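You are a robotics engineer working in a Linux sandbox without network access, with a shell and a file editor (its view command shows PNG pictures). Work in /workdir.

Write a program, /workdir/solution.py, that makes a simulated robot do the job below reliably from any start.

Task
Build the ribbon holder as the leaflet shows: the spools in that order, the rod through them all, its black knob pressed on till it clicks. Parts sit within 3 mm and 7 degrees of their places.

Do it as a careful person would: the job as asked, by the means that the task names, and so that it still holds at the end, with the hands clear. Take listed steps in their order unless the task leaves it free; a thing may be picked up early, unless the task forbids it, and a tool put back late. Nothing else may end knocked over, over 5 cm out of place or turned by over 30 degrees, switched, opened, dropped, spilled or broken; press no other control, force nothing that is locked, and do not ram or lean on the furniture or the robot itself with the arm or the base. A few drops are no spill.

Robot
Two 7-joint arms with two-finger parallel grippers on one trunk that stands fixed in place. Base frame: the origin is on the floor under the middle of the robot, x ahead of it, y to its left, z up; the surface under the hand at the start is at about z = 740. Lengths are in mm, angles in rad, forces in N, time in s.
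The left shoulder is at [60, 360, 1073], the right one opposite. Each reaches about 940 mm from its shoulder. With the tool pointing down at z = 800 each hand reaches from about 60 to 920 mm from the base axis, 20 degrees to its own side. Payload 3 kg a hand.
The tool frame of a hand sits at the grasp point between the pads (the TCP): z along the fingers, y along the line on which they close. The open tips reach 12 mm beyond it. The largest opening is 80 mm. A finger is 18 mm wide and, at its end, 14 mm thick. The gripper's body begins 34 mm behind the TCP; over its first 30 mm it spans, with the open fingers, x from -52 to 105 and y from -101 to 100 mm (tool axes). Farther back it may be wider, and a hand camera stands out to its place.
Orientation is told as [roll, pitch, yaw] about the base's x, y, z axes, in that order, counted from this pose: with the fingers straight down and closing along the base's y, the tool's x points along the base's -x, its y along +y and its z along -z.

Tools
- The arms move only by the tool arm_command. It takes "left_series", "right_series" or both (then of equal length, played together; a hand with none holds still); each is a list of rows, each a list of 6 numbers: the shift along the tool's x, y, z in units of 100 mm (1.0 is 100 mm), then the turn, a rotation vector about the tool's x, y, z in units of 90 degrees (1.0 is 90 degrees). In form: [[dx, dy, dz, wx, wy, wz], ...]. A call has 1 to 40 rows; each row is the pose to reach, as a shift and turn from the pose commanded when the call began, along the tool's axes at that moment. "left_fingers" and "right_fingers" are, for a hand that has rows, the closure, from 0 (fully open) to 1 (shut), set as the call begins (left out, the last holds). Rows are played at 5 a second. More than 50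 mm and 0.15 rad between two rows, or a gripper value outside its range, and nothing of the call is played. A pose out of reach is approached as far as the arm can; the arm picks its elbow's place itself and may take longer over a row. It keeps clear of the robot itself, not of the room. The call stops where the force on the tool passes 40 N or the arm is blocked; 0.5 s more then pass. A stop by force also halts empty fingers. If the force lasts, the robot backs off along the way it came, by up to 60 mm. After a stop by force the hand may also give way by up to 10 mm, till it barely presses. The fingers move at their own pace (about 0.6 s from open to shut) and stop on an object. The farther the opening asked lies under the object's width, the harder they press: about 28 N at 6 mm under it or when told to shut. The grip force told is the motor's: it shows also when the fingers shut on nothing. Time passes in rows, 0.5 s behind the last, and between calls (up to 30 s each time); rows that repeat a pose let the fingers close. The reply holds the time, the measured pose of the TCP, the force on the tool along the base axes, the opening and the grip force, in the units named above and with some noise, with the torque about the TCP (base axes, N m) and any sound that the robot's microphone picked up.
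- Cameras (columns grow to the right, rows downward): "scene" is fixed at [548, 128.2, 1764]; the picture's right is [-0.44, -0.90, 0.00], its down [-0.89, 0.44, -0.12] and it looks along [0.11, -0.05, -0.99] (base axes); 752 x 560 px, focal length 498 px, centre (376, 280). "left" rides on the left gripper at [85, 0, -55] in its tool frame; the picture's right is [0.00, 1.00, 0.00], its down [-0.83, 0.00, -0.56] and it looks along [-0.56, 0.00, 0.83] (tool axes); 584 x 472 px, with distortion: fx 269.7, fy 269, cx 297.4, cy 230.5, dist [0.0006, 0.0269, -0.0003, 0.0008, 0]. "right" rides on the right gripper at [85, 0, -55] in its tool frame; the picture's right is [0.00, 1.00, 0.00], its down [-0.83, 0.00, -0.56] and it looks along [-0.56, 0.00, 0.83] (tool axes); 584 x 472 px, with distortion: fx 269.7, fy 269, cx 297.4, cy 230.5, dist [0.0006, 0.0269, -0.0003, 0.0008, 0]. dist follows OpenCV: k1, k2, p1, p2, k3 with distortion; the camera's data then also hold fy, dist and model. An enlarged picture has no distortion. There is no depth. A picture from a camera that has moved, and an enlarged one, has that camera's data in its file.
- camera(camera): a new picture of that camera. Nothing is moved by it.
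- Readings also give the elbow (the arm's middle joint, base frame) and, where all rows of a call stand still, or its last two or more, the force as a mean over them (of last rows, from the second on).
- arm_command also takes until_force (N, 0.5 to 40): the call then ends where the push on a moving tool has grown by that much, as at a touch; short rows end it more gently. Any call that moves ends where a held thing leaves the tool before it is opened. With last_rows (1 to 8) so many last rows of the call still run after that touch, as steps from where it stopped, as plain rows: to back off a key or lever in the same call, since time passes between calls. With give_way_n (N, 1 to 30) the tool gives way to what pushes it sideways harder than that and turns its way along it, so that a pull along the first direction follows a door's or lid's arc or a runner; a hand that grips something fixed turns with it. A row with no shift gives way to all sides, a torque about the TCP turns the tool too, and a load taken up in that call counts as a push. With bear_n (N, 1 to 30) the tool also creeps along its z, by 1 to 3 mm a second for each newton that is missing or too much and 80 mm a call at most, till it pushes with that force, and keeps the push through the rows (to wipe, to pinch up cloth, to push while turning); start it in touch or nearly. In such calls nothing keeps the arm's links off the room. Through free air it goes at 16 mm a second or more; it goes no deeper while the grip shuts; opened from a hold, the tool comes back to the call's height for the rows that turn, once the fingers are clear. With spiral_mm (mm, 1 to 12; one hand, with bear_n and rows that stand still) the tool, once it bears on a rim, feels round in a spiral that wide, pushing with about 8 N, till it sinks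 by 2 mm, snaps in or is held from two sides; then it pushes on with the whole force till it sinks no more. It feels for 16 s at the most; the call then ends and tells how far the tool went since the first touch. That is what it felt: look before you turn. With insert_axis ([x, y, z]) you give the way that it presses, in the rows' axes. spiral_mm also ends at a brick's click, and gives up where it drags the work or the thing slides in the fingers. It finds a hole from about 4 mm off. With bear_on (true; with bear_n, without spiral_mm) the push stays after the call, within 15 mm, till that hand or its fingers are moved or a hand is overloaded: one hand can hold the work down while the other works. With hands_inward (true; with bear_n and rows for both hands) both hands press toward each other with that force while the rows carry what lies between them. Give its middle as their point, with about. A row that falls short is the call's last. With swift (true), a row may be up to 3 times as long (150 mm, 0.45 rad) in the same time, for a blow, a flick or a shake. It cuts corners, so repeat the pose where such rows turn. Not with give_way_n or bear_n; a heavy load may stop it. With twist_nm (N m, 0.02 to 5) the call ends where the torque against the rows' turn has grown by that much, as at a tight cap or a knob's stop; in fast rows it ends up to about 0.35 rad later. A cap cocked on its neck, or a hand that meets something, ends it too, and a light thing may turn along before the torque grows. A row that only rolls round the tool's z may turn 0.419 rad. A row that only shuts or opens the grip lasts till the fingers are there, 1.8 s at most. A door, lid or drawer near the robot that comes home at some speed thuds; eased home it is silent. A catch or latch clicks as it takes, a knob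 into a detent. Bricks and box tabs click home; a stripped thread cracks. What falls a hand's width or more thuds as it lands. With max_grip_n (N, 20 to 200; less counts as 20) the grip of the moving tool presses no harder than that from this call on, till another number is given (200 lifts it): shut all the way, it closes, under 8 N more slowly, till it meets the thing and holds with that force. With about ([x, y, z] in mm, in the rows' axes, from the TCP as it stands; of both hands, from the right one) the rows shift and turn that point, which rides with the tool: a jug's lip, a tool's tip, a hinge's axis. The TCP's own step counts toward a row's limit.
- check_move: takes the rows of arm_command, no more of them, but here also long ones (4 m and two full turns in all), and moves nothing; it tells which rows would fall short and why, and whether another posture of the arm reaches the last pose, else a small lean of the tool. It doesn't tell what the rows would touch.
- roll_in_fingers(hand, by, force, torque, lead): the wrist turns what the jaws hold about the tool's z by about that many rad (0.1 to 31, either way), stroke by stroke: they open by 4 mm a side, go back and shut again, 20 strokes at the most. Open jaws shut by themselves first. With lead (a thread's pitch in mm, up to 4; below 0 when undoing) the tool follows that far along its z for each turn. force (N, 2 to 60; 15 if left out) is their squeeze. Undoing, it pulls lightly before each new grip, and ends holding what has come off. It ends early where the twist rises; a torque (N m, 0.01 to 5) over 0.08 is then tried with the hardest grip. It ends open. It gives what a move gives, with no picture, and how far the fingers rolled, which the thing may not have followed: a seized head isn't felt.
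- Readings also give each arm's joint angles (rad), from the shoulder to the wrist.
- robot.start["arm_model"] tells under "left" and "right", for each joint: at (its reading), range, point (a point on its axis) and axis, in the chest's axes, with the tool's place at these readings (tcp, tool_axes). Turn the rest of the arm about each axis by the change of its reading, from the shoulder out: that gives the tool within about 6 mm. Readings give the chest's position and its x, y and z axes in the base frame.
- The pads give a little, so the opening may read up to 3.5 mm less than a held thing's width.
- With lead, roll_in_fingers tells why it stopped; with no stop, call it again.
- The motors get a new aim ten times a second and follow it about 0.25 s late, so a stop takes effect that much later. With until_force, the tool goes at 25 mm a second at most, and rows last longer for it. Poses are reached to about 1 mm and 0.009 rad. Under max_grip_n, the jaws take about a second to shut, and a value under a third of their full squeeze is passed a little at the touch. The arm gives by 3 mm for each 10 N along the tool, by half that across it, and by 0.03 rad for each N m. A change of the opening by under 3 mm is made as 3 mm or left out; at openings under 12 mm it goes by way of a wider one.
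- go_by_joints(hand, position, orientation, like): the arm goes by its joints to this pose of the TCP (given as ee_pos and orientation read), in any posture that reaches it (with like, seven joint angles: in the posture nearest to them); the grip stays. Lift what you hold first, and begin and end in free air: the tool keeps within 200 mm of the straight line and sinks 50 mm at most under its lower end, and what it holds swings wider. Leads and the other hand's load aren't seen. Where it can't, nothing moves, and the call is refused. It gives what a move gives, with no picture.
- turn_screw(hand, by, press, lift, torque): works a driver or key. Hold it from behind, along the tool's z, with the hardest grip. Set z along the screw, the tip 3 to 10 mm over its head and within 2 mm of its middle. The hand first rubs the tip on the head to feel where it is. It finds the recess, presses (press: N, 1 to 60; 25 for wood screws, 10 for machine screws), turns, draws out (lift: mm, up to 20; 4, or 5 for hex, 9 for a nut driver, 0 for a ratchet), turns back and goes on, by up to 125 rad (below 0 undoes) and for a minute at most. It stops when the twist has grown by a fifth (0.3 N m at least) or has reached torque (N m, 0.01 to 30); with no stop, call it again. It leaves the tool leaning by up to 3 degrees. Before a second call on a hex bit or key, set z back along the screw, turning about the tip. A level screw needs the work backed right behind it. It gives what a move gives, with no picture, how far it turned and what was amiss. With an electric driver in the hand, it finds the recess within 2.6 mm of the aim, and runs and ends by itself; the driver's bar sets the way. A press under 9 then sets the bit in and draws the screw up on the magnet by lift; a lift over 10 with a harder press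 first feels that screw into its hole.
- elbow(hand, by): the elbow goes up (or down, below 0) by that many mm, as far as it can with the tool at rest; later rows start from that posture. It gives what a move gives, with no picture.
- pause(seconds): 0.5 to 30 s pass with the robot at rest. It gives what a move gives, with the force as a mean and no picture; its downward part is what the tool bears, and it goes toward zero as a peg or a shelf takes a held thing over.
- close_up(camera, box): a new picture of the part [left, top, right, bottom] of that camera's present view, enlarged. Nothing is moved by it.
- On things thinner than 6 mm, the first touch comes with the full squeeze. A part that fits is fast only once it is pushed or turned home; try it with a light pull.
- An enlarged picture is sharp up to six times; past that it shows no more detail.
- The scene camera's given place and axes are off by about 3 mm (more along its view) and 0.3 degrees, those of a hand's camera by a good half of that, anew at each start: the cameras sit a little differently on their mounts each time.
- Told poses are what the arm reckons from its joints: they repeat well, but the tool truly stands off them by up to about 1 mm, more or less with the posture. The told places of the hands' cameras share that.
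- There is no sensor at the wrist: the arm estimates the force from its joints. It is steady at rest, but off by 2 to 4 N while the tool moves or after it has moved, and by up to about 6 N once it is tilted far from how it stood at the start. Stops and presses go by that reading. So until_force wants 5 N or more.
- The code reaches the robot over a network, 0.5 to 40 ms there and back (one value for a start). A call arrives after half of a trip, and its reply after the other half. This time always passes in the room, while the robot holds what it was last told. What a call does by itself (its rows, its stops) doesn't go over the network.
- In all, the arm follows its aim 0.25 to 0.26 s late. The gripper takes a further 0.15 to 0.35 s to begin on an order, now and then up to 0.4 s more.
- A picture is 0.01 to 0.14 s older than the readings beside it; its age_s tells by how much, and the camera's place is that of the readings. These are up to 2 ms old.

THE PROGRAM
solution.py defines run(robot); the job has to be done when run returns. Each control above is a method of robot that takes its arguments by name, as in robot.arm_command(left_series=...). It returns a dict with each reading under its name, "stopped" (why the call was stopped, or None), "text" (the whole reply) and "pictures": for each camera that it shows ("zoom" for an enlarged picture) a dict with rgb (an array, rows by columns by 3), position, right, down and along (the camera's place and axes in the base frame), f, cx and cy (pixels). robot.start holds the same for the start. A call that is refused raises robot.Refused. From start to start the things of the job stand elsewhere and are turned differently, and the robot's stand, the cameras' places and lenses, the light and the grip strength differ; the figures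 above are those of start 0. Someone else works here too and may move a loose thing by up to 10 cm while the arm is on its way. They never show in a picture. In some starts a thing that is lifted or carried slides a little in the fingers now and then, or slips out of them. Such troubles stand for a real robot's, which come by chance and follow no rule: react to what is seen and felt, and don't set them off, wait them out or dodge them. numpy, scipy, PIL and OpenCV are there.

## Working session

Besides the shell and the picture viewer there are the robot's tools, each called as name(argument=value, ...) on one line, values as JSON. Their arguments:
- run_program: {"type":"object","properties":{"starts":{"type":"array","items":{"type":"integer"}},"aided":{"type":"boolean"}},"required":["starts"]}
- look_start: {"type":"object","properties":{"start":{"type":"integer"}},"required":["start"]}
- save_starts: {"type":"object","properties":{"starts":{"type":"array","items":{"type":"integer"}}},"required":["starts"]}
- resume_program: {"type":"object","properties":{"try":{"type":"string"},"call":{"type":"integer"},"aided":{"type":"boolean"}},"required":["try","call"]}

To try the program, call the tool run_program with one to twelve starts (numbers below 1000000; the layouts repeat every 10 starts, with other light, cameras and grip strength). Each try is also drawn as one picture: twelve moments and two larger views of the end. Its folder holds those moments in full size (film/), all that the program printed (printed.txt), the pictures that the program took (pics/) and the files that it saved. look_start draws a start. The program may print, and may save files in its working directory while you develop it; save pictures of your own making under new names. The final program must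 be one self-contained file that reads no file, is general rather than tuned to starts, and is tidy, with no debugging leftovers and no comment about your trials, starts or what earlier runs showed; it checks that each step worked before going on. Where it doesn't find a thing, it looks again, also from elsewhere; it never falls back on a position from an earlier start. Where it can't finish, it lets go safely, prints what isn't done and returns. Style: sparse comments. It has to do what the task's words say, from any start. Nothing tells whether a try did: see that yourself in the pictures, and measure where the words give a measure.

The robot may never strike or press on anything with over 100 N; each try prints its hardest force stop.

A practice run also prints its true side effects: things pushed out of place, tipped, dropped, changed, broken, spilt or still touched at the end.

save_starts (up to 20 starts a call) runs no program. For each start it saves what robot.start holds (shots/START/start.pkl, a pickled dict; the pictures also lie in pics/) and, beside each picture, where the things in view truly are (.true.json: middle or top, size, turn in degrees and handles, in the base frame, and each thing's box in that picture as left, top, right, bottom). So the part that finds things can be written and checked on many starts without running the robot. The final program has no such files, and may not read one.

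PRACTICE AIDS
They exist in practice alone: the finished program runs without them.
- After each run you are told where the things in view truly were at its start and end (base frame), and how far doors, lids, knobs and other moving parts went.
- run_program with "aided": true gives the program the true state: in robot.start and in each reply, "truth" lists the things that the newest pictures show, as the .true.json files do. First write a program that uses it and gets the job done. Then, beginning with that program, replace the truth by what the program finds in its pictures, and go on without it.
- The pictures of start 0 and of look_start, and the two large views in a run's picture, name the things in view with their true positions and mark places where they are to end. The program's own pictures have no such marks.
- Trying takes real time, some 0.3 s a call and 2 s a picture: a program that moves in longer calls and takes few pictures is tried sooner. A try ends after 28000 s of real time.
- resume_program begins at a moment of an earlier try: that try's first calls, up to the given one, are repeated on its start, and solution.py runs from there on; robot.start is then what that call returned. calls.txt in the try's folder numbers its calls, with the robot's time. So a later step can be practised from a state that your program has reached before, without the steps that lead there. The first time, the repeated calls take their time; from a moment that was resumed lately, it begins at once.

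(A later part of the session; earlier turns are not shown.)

```bash
cd /workdir && cat dev/src/20_vision.py dev/src/25_search.py
```

```text
# ---------------------------------------------------------------- seeing

# log(red / green) and log(blue / green) from white, and log(green) from the table's
COLOURS = {"table": (-0.19, -0.13, 0.0), "wood": (0.15, -0.30, 0.33), "board": (0.25, -0.24, -0.23),
           "rod": (0.30, -0.42, -0.1), "white": (0.0, 0.0, 0.58), "black": (0.0, 0.03, -0.8),
           "red": (1.15, 0.0, -0.8), "yellow": (0.19, -1.2, 0.3), "green": (-0.68, -0.64, 0.0),
           "blue": (-0.5, 0.64, -0.35), "pink": (0.63, 0.32, -0.1)}


def log_colour(rgb):
    L = np.log(np.asarray(rgb, np.float32) + 4)
    return np.stack([L[..., 0] - L[..., 1], L[..., 2] - L[..., 1], L[..., 1]], -1)


def white_of(rgb):
    """A camera's colour cast and brightness, from the green table in its picture."""
    F = log_colour(cv2.GaussianBlur(rgb, (0, 0), 1.5)).reshape(-1, 3)
    green = (np.abs(F[:, 0] + F[:, 1] + 0.36) < 0.15) & (np.abs(F[:, 0] - F[:, 1]) < 0.5) & (F[:, 2] > 3.7)
    if green.mean() < 0.01:
        raise Trouble("the table is not in view")
    return np.median(F[green], 0) - np.float32(COLOURS["table"])


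def misfit(F, name, by_brightness=False):
    """Squared distance of colours from a named one, in spreads."""
    a, b, light = COLOURS[name]
    size = np.hypot(a, b)
    along = np.array([a, b]) / size if size > 0.1 else np.array([1.0, 0.0])
    da, db = F[..., 0] - a, F[..., 1] - b
    far = ((da * along[0] + db * along[1]) / (0.06 + 0.27 * size)) ** 2
    far += ((db * along[0] - da * along[1]) / (0.06 + 0.12 * size)) ** 2
    dl = F[..., 2] - light
    if name == "black":
        return far * 0.4 + (np.maximum(dl, 0) / 0.35) ** 2
    if by_brightness:
        if name in ("table", "board"):
            dl = np.maximum(dl, dl / 2.5)
        return far + (dl / (0.2 + 0.4 * max(size - 0.4, 0) ** 0.5)) ** 2
    return far + (np.minimum(dl + 1.0, 0) / 0.3) ** 2 * (name == "white")


class View:
    """A picture with its camera's pose and the robot's parts that may hide things in it."""

    def __init__(self, picture, T, white, blockers=()):
        self.rgb = picture["rgb"].astype(np.float32)
        self.f, self.fy = picture["f"], picture.get("fy", picture["f"])
        self.cx, self.cy, self.dist = picture["cx"], picture["cy"], picture.get("dist")
        self.T, self.white, self.blockers = T, white, list(blockers)
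        self.blurred, self.classes = {}, None

    @property
    def eye(self):
        return self.T[:3, 3]

    def project(self, points):
        d = (points - self.eye) @ self.T[:3, :3]
        depth = np.maximum(d[..., 2], 1e-3)
        x, y = np.clip(d[..., 0] / depth, -9, 9), np.clip(d[..., 1] / depth, -9, 9)
        if self.dist is not None:
            k1, k2, p1, p2, k3 = self.dist
            r = np.minimum(x * x + y * y, 3)
            g = 1 + k1 * r + k2 * r * r + k3 * r ** 3
            x, y = x * g + 2 * p1 * x * y + p2 * (r + 2 * x * x), y * g + p1 * (r + 2 * y * y) + 2 * p2 * x * y
        return np.stack([self.cx - 0.5 + self.f * x, self.cy - 0.5 + self.fy * y], -1).astype(np.float32)

    def sees(self, points, others=(), margin=3):
        uv = self.project(points)
        ok = np.all((uv > margin) & (uv < np.array(self.rgb.shape[1::-1]) - 1 - margin), -1)
        for shape, T in self.blockers + list(others):
            local = apply(inv(T), np.vstack([self.eye, points]))
            ok &= shape.hit(local[0], unit(local[1:] - local[0])) > norm(points - self.eye) - 2.5
        return ok

    def sample(self, points, image=None):
        uv = self.project(points)
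        return cv2.remap(self.rgb if image is None else image, uv[..., 0], uv[..., 1], cv2.INTER_LINEAR,
                         borderMode=cv2.BORDER_REPLICATE)

    def smooth(self, pixels):
        key = round(2 * np.log2(max(pixels, 0.7)))
        if key not in self.blurred:
            self.blurred[key] = cv2.GaussianBlur(self.rgb, (0, 0), 2 ** (key / 2))
        return self.blurred[key]

    def colour(self, rgb):
        return log_colour(rgb) - self.white

    def chance(self, *names):
        """For each pixel, how likely it shows one of these colours."""
        if self.classes is None:
            F = self.colour(self.smooth(0.7))
            odds = {name: np.exp(-0.5 * misfit(F, name, True)) for name in COLOURS}
            total = sum(odds.values()) + 0.003
            self.classes = {name: (p / total).astype(np.float32) for name, p in odds.items()}
        return sum(self.classes[name] for name in names)

    def edges(self, shape, T, span, others):
        """For each contour point: the offsets of the strongest picture edges near it, and their weights."""
        P, N, outer = shape.contour(apply(inv(T), self.eye))
        P, N = apply(T, P), N @ T[:3, :3].T
        keep = self.sees(P, others) & self.sees(P + N, others) & self.sees(P - N, others)
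        P, N, outer = P[keep], N[keep], outer[keep]
        if not len(P):
            return P, N, np.zeros((0, 4)), np.zeros((0, 4)), outer, np.zeros(0)
        pixel = float(np.median((P - self.eye) @ self.T[:3, 2])) / self.f
        step = max(0.6 * pixel, span / 24, 0.15)
        side = int(np.ceil(max(3.0 * pixel, 2.5 * step, 0.6) / step))
        count = int(span / step) + side + 2
        s = np.arange(-count, count + 1) * step
        along = unit(np.cross(N, P - self.eye))
        image = self.smooth(step / pixel)
        rgb = sum(self.sample(P[:, None] + N[:, None] * s[:, None] + k * along[:, None], image)
                  for k in (-0.9, -0.45, 0, 0.45, 0.9)) / 5
        slope = norm(rgb[:, 2:] - rgb[:, :-2])
        level = ndimage.uniform_filter1d(norm(rgb), 2 * side + 1, axis=1)[:, 1:-1] + 25
        inner = slice(side, slope.shape[1] - side)
        g, before, after = (np.roll(slope, k, 1)[:, inner] for k in (0, 1, -1))
        offset = s[1:-1][inner] + step * np.clip(0.5 * (before - after) / np.minimum(before + after - 2 * g, -1e-6), -1, 1)
        contrast = (norm(rgb[:, 2 * side:] - rgb[:, :-2 * side])[:, 1:-1] + g * side) / 2 / level[:, inner]
        F = self.colour(rgb)
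        own = np.max([np.exp(-0.5 * misfit(F, name) / 2) for name in shape.colours], 0)[:, 1:-1]
        inside, outside = own[:, :-2 * side], own[:, 2 * side:]
        gate = np.where(outer[:, None], (0.1 + 0.9 * inside) * (1 - 0.5 * outside),
                        0.1 + 0.9 * np.maximum(inside, outside))
        weight = ((g >= before) & (g > after)) * gate * contrast ** 2 / (contrast ** 2 + 0.1 ** 2)
        top = np.argsort(-weight, 1)[:, :4]
        return (P, N, np.take_along_axis(offset, top, 1), np.take_along_axis(weight, top, 1), outer,
                np.full(len(P), pixel))


def fit(pieces, prior, views, spread, others=(), reach=8.0, axes=np.eye(3), start=None):
    """The pose at which the pieces' edges lie on the pictures' edges, and the share of them that does.

    `spread` is the doubt of `prior`: three shifts (mm) and three turns (degrees) along `axes`.
    """
    both = np.kron(np.eye(2), axes)
    stiffness = both @ np.diag(1 / np.r_[spread[:3], np.radians(spread[3:])] ** 2) @ both.T
    T = prior if start is None else start
    stages = [(s, s / 3) for s in (16, 11, 8, 5.5, 4, 2.7) if s <= reach] + [(2, 0.6), (1.6, 0.4), (1.6, 0.3)]
    for span, blur in stages:
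        found = []
        for view in views:
            for k, (shape, local) in enumerate(pieces):
                rest = [(s, T @ m) for j, (s, m) in enumerate(pieces) if j != k]
                found.append(view.edges(shape, T @ local, span, list(others) + rest))
        P, N, offset, weight, outer, pixel = (np.concatenate(v) for v in zip(*found))
        if len(P) < 8:
            return prior, 0.0
        J = np.hstack([N, np.cross(P - T[:3, 3], N)])
        away = np.r_[T[:3, 3] - prior[:3, 3], rotvec(T @ inv(prior))]
        x = np.zeros(6)
        for width in blur * np.array([1.3, 1.15, 1, 1, 0.85, 0.85, 0.7, 0.7]):
            width = np.hypot(width, 0.4 * pixel)
            pull = weight * np.exp(-0.5 * ((offset - (J @ x)[:, None]) / width[:, None]) ** 2)
            total = pull.sum(1)
            trust = total / (total + 0.15) / (width + 0.5) ** 2
            target = (pull * offset).sum(1) / (total + 1e-9)
            x = np.linalg.solve(J.T @ (J * trust[:, None]) + stiffness, J.T @ (trust * target) - stiffness @ away)
        T = pose(T[:3, 3] + x[:3], turn(x[3:], np.degrees(1)) @ T)
    near = np.abs(offset - (J @ x)[:, None]) < 0.45 + 0.7 * pixel[:, None]
    matched = np.clip((weight * near).max(1) / 0.25, 0, 1)
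    share = np.where(outer, 1.0, 0.4)
    return T, float(matched @ share / (share.sum() + 3))


def crispness(view, shape, T, others):
    """How sharply a picture shows a shape's edges just where they should be."""
    _, _, offset, weight, _, pixel = view.edges(shape, T, 1.0, others)
    close = np.exp(-0.5 * (offset / (0.12 + 0.4 * pixel[:, None])) ** 2)
    return float((weight * close).max(1, initial=0).sum() / (len(weight) + 10))


def in_sight(view, pieces, T, others):
    """How many of the pieces' edge points a picture can show."""
    placed = [(shape, T @ local) for shape, local in pieces]
    return sum(len(view.edges(*piece, 1.0, others + [p for p in placed if p is not piece])[0]) for piece in placed)


def alone(shape):
    return [(shape, np.eye(4))]


def camera_pose(picture):
    axes = np.column_stack([picture["right"], picture["down"], picture["along"]])
    return pose(picture["position"], Rotation.from_matrix(axes).as_matrix())


MOUNT = pose((85, 0, -55), turn(Y, -34.2) @ turn(Z, 90))


def true_mount(picture, white, opening):
    """Where a hand's camera really sits, from the seams between its pads and fingers."""
    seams = Shape("black")
    for s in (-1, 1):
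        for dz in (0.0, 1.0, 2.0):
            seams.line((9, s * (opening / 2 + 9.1), dz - 5), (9, s * (opening / 2 + 9.1), dz + 7))
            seams.line((dz - 8, s * (opening / 2 + 7.6), -5.5), (dz + 7, s * (opening / 2 + 7.6), -5.5))
    view = View(picture, MOUNT, white)
    spread = np.array([2, 2, 2, 0.15, 0.15, 0.15])
    T, share = max((fit(alone(seams), np.eye(4), [view], spread, reach=4, start=shift(0, y, z))
                    for y in (-2, 0, 2) for z in (-3, 0, 3)), key=lambda f: f[1])
    return inv(T) @ MOUNT, share


# ---------------------------------------------------------------- the table from above

CELL = 2.0
PLANE = np.stack(np.meshgrid(np.arange(400, 1240, CELL), np.arange(-880, 800, CELL), [TABLE + 10], indexing="ij"),
                 -1)[:, :, 0]
LYING = turn(Y, -90)
# how a part can rest, and the headings to try for that
RESTS = {"base": [(shift(), range(0, 180, 4))],
         "parts board": [(shift(), range(0, 180, 4))],
         "reel board": [(shift(), range(0, 90, 5))],
         "panel": [(shift(), range(0, 360, 10)), (turn(X, 90), range(0, 360, 10)), (LYING, range(0, 180, 15))],
         "rail": [(shift(), range(0, 180, 4)), (turn(X, 90), range(0, 180, 3))],
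         "rod": [(LYING, range(0, 360, 2))],
         "knob": [(shift(), [0]), (LYING, range(0, 360, 30))],
         **{colour: [(LYING, range(0, 180, 12)), (shift(), [0])] for colour in SPOOL_COLOURS}}


def cells(points):
    index = np.rint((points[..., :2] - PLANE[0, 0, :2]) / CELL).astype(int)
    return np.clip(index[..., 0], 0, PLANE.shape[0] - 1), np.clip(index[..., 1], 0, PLANE.shape[1] - 1)


def disc(radius):
    return cv2.getStructuringElement(cv2.MORPH_ELLIPSE, (2 * int(radius / CELL) + 1,) * 2)


def raised(heights, things):
    """The height map with these (shape, pose) pairs on it."""
    heights = heights.copy()
    for shape, T in things:
        i, j = cells(apply(T, shape.corners()))
        area = np.s_[max(i.min() - 1, 0):i.max() + 2, max(j.min() - 1, 0):j.max() + 2]
        eyes = PLANE[area].reshape(-1, 3) + 500 * Z
        drop = shape.hit(apply(inv(T), eyes), np.tile(-T[2, :3], (len(eyes), 1)))
        heights[area] = np.maximum(heights[area], (eyes[:, 2] - drop).reshape(heights[area].shape))
    return heights


def underside(shape, T):
    """Points on the lower face of a shape."""
    corners = apply(T, shape.corners())
    lo, hi = corners.min(0), corners.max(0)
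    eyes = np.stack(np.meshgrid(np.arange(lo[0], hi[0], 3.0), np.arange(lo[1], hi[1], 3.0), [lo[2] - 5]), -1)
    eyes = eyes.reshape(-1, 3)
    rise = shape.hit(apply(inv(T), eyes), np.tile(T[2, :3], (len(eyes), 1)))
    return np.vstack([corners, eyes[np.isfinite(rise)] + rise[np.isfinite(rise), None] * Z])


def rested(shape, T, heights, lean=0.25):
    """The pose in which a shape comes to rest from T on these heights."""
    P = underside(shape, T)
    middle = apply(T, shape.middle())
    rise = np.column_stack([np.ones(len(P)), P[:, 1] - middle[1], middle[0] - P[:, 0]])
    dz, ax, ay = optimize.linprog([1, 0, 0], -rise, P[:, 2] - heights[cells(P)],
                                  bounds=[(None, None), (-lean, lean), (-lean, lean)]).x
    return shift(*middle + dz * Z) @ turn((ax, ay, 0), np.degrees(1)) @ shift(*-middle) @ T


def silhouette(shape, T, eye, corner=PLANE[0, 0], size=PLANE.shape[:2]):
    """The cells of the plane that a shape covers for this eye."""
    mask = np.zeros(size, np.uint8)
    for hull in shape.hulls():
        P = apply(T, hull)
        P = eye + (P - eye) * ((corner[2] - eye[2]) / np.minimum(P[:, 2:] - eye[2], -1))
        outline = cv2.convexHull(np.rint((P - corner)[:, 1::-1] / CELL * 16).astype(np.int32))
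        cv2.fillConvexPoly(mask, outline, 1, shift=4)
    return mask


def seen_cells(view):
    coarse = PLANE[2::4, 2::4]
    return view.sees(coarse.reshape(-1, 3)).reshape(coarse.shape[:2]).repeat(4, 0).repeat(4, 1)


def guesses(view, kind, heights, allowed):
    """Rough poses of a part, from where its colour fills its outline and stays out of the rim round it."""
    shape = SHAPES[kind]
    evidence = np.clip((view.sample(PLANE, view.chance(*shape.colours)) - 0.3) / 0.3, 0, 1) * allowed
    middle = shape.middle()
    half = int(norm(shape.corners() - middle).max() / CELL) + 8
    least = 0.25 * min(silhouette(shape, shift(800, 0, TABLE) @ rest, np.array([800, 0, 2000])).sum()
                       for rest, _ in RESTS[kind])
    blobs = ndimage.label(cv2.dilate((evidence > 0.5).astype(np.uint8), disc(4)))[0]
    padded = np.pad(evidence, 2 * half)
    found = []
    for k, area in enumerate(ndimage.find_objects(blobs)):
        if evidence[area][blobs[area] == k + 1].sum() < least:
            continue
        centre = PLANE[area].mean((0, 1))
        crop = padded[area[0].start + half:area[0].stop + 3 * half, area[1].start + half:area[1].stop + 3 * half]
        for rest, headings in RESTS[kind]:
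            for yaw in headings:
                T = shift(*centre) @ turn(Z, yaw) @ rest @ shift(*-middle)
                T[2, 3] += min(np.median(heights[area]), TABLE + 22) - apply(T, shape.corners())[:, 2].min()
                mask = silhouette(shape, T, view.eye, centre - half * CELL * (X + Y), (2 * half + 1,) * 2)
                rim = cv2.dilate(mask, disc(6)) - mask
                pattern = (mask / max(mask.sum(), 1) - 1.2 * rim / max(rim.sum(), 1)).astype(np.float32)
                score = cv2.matchTemplate(crop, pattern, cv2.TM_CCORR)
                at = np.unravel_index(score.argmax(), score.shape)
                found.append((score.max(), shift(*PLANE[area][at] - centre) @ T))
    best = []
    for score, T in sorted(found, key=lambda f: -f[0]):
        if score > 0.2 and len(best) < 6 and not any(gap(T, U)[0] < 15 and gap(T, U)[1] < 25 for _, U in best):
            best.append((score, T))
    return best


def morph(mask, operation, radius):
    return cv2.morphologyEx(mask.astype(np.uint8), operation, disc(radius)) > 0


def large(mask, area):
    blobs, count = ndimage.label(mask)
    return (ndimage.sum(mask, blobs, range(count + 1)) * CELL ** 2 > area)[blobs]


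def read_table(view):
    """The cells of the table's top, those that are in sight, and the heights of other people's things."""
    seen = seen_cells(view)
    F = view.colour(view.sample(PLANE, view.smooth(1.0)))
    bare = morph((misfit(F, "table") < 1.4) & seen, cv2.MORPH_OPEN, 4)
    top = np.zeros_like(bare)
    top[ndimage.find_objects(large(morph(bare, cv2.MORPH_OPEN, 12), 30000).astype(int))[0]] = True
    wooden = view.sample(PLANE, view.chance("wood", "board", "rod")) > 0.5
    other = morph(top & seen & ~bare & ~wooden, cv2.MORPH_OPEN, 4)
    core = morph(large(morph(ndimage.binary_fill_holes(other), cv2.MORPH_OPEN, 34), 9000), cv2.MORPH_CLOSE, 30) & ~bare
    clutter = ndimage.binary_dilation(core, iterations=22, mask=core | other)
    white = view.sample(PLANE, view.chance("white"))
    heights = np.full(top.shape, TABLE, np.float32)
    blobs, count = ndimage.label(clutter)
    for blob in (blobs == k + 1 for k in range(count)):
        heap = np.minimum(20 + CELL * ndimage.distance_transform_edt(blob), 60)
        heights[blob] += 300 if white[blob].mean() > 0.25 else heap[blob]
    return top, seen, heights
```

```bash
cd /workdir && cat dev/dbg.py dev/sub.py dev/resume.sh dev/lg.sh dev/setup.py; ls; ls tries 2>/dev/null | tail -30
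```

```text
import os, glob, json, pickle, sys, time
_src=''.join(open(f).read() for f in sorted(glob.glob('/workdir/dev/src/*.py')))
open('/tmp/_all.py','w').write(_src)
exec(compile(_src,'/tmp/_all.py','exec'))
np.set_printoptions(precision=2,suppress=True,linewidth=160)
def loadpic(p):
    c=json.load(open(p+'.json')); c['rgb']=cv2.imread(p+'.png')[...,::-1].copy(); return c
def runview(run,n):
    d=glob.glob(f'/workdir/runs/{run:03d}_*')[0]
    p=glob.glob(f'{d}/pics/{n:03d}_*.png')[0][:-4]; c=loadpic(p)
    cam='scene' if c['position'][2]>1500 else ('left' if run==5 else 'right')
    return View(c,camera_pose(c),white_of(loadpic(f'{d}/pics/000_{cam}')['rgb']))
def draw(view,items,others=(),scale=1,gamma=.7):
    im=(255*(view.rgb[...,::-1]/255)**gamma).astype(np.uint8); im=cv2.resize(im,None,fx=scale,fy=scale,interpolation=cv2.INTER_CUBIC)
    for shape,T in items:
        P,N,o=shape.contour(apply(inv(T),view.eye)); P=apply(T,P)
        if not len(P): continue
        k=view.sees(P,others)
        for uv,oo in zip((view.project(P[k])+.5)*scale-.5,o[k]):
            cv2.circle(im,(int(uv[0]*16),int(uv[1]*16)),16,(255,0,255) if oo else (255,255,0),-1,cv2.LINE_AA,4)
    return im
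def sheet(ims,cols,path='/tmp/a.png',sc=1):
    ims=[cv2.resize(i,None,fx=sc,fy=sc,interpolation=cv2.INTER_AREA) for i in ims]
    h=max(i.shape[0] for i in ims); w=max(i.shape[1] for i in ims)
    W=np.zeros((h*((len(ims)+cols-1)//cols),w*cols,3),np.uint8)
    for k,i in enumerate(ims): W[k//cols*h:k//cols*h+i.shape[0],k%cols*w:k%cols*w+i.shape[1]]=i
    cv2.imwrite(path,W)
def pp(T): return '%s %s'%(T[:3,3],Rotation.from_matrix(T[:3,:3]).as_euler('xyz',degrees=True))
def truthT(t,kind):
    c=np.array(t['centre'])
    return c
KIND={'ribbon holder base':'base','end panel':'panel','spool rod':'rod','top rail':'rail','rod knob':'knob','holder parts board':'parts board','reel board':'reel board','satin ribbon spool':'spool'}
def shotview(n):
    c=loadpic(f'/workdir/shots/{n}/pics/000_scene'); st=pickle.load(open(f'/workdir/shots/{n}/start.pkl','rb'))
    class R: start=st
    rig=Rig(R)
    return View(c,camera_pose(c),white_of(c['rgb']),rig.left.blockers()+rig.right.blockers()), json.load(open(f'/workdir/shots/{n}/pics/000_scene.true.json'))['things'],rig
class FakeRig(Rig):
    def view(self,arm=None,points=None): return self.v
def shotbench(n):
    v,tr,rig=shotview(n); rig.__class__=FakeRig; rig.v=v
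    b=Bench(rig); b.map_table(v); miss=[p for p in [b.base]+b.boards if not b.find(p,v)]; b.map_boards(); miss+=[p for p in [b.rail,*b.panels,*b.spools,b.rod,b.knob] if not b.find(p,v)]; b.map_cradles(); return b,v,tr,miss
def loadstate(run,n):
    import gzip
    st=pickle.load(gzip.open(rundir(run)+f'/st{n:03d}.pkl'))
    class R: start=st['start']
    rig=Rig(R); b=Bench(rig); B=Builder(rig,b)
    for p,(T,built,place) in zip(b.boards+b.parts,st['parts']): p.T,p.built,p.place=T,built,place
    b.top,b.clutter,b.ground,B.site=st['top'],st['clutter'],st['ground'],st['site']
    b.cradles, b.seen = st.get('cradles'), st.get('seen', st['top'].copy())
    for a,(m,w) in zip(rig.arms,st['arms']): a.mount,a.white=m,w
    rig.scene_T,rig.scene_white=st['scene']
    return B,b,rig
def ft(T): return '%d,%d,%d y%d t%d'%(*T[:3,3],wrap(heading(T[:3,1])-90),tilt_of(T))
def desc(g): return '%s%.1f(%s > %s)'%(g.arm.side[0],g.cost,ft(g.source@g.grasp),ft(g.goal@g.grasp))

def rundir(run):
    a,_,b=str(run).partition('_'); return glob.glob('/workdir/runs/%03d_start%s'%(int(a),b or '*'))[0]
def handview(run,n,rig,cam=None):
    """the picture taken at call n"""
    d=rundir(run); L=open(d+'/calls.txt').read().split('\n')
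    k=sum(l.split()[-1] in('camera','close_up') for l in L[:n] if l); fs=[f for f in sorted(glob.glob(d+'/pics/*.json'),key=lambda f:int(os.path.basename(f).split('_')[0])) if not os.path.basename(f).startswith('000')]
    tot=sum(l.split()[-1] in('camera','close_up') for l in L if l); c=loadpic(fs[k-1-(tot-len(fs))][:-5]); T=camera_pose(c)
    if T[2,3]>1500: return View(c,rig.scene_T,rig.scene_white)
    a=getattr(rig,cam); return View(c,T@inv(MOUNT)@a.mount,a.white)
def sub(p,a,b):
    import glob
    p=glob.glob('/workdir/dev/src/'+p+'*')[0] if p[0].isdigit() else '/workdir/dev/'+p
    s=open(p).read(); assert s.count(a)>=1,(p,a); open(p,'w').write(s.replace(a,b))
def cut(p,a,b,new):
    import glob
    p=glob.glob('/workdir/dev/src/'+p+'*')[0] if p[0].isdigit() else '/workdir/dev/'+p
    s=open(p).read(); i=s.index(a); j=s.index(b,i+1) if b else len(s); open(p,'w').write(s[:i]+new+s[j:])
#!/bin/bash
# resume.sh RUN CALL [extra.py] : builds solution.py with the saved state of that call
cd /workdir
f=$(ls runs/$(printf %03d ${1%_*})_start$([[ $1 == *_* ]] && echo ${1#*_} || echo "*")/st$(printf %03d $2).pkl)
(cat dev/src/*.py dev/hooks.py; echo "RESUME = ('$(base64 -w0 $f)', $2)"; [ -n "$3" ] && cat $3) > solution.py
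python3 -m py_compile solution.py && ls -la solution.py
#!/bin/bash
# lg.sh RUN [from-line] : condensed log
f=$(ls /workdir/runs/$(printf %03d ${1%_*})_start$([[ $1 == *_* ]] && echo ${1#*_} || echo "*")/log.txt)
grep -v "noreach\| base 0.[89]\| base 1.0\|look .* 0.[89]\|free short \[ *-\?0\.[0-9]* *-\?0\.[0-9]* *-\?0\.\|grip 0.[89].*moved \[ *-\?[01]\.[0-9]* *-\?[01]\.[0-9]* *-\?[01]\.\|it sank and" $f | tail -n +${2:-1} | sed 's/  */ /g' | cut -c1-${3:-125}

def _setup(robot):
    import gzip, base64
    st = _pk.loads(gzip.decompress(base64.b64decode(RESUME[0])))
    class R: start = st['start']
    rig = Rig(R); rig.robot = robot; rig.reply.update(robot.start); b = Bench(rig); B = Builder(rig, b)
    for p, (T, built, place) in zip(b.boards + b.parts, st['parts']): p.T, p.built, p.place = T, built, place
    b.top, b.clutter, b.ground, B.site = st['top'], st['clutter'], st['ground'], st['site']
    b.cradles, b.seen = st.get('cradles'), st.get('seen', st['top'].copy())
    for a, (m, w) in zip(rig.arms, st['arms']): a.mount, a.white = m, w
    rig.scene_T, rig.scene_white = st['scene']; _S['start'] = st['start']; _S['n'] = RESUME[1]
    return B, b, rig
__pycache__
dev
pics
runs
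shots
solution.py
start0
```

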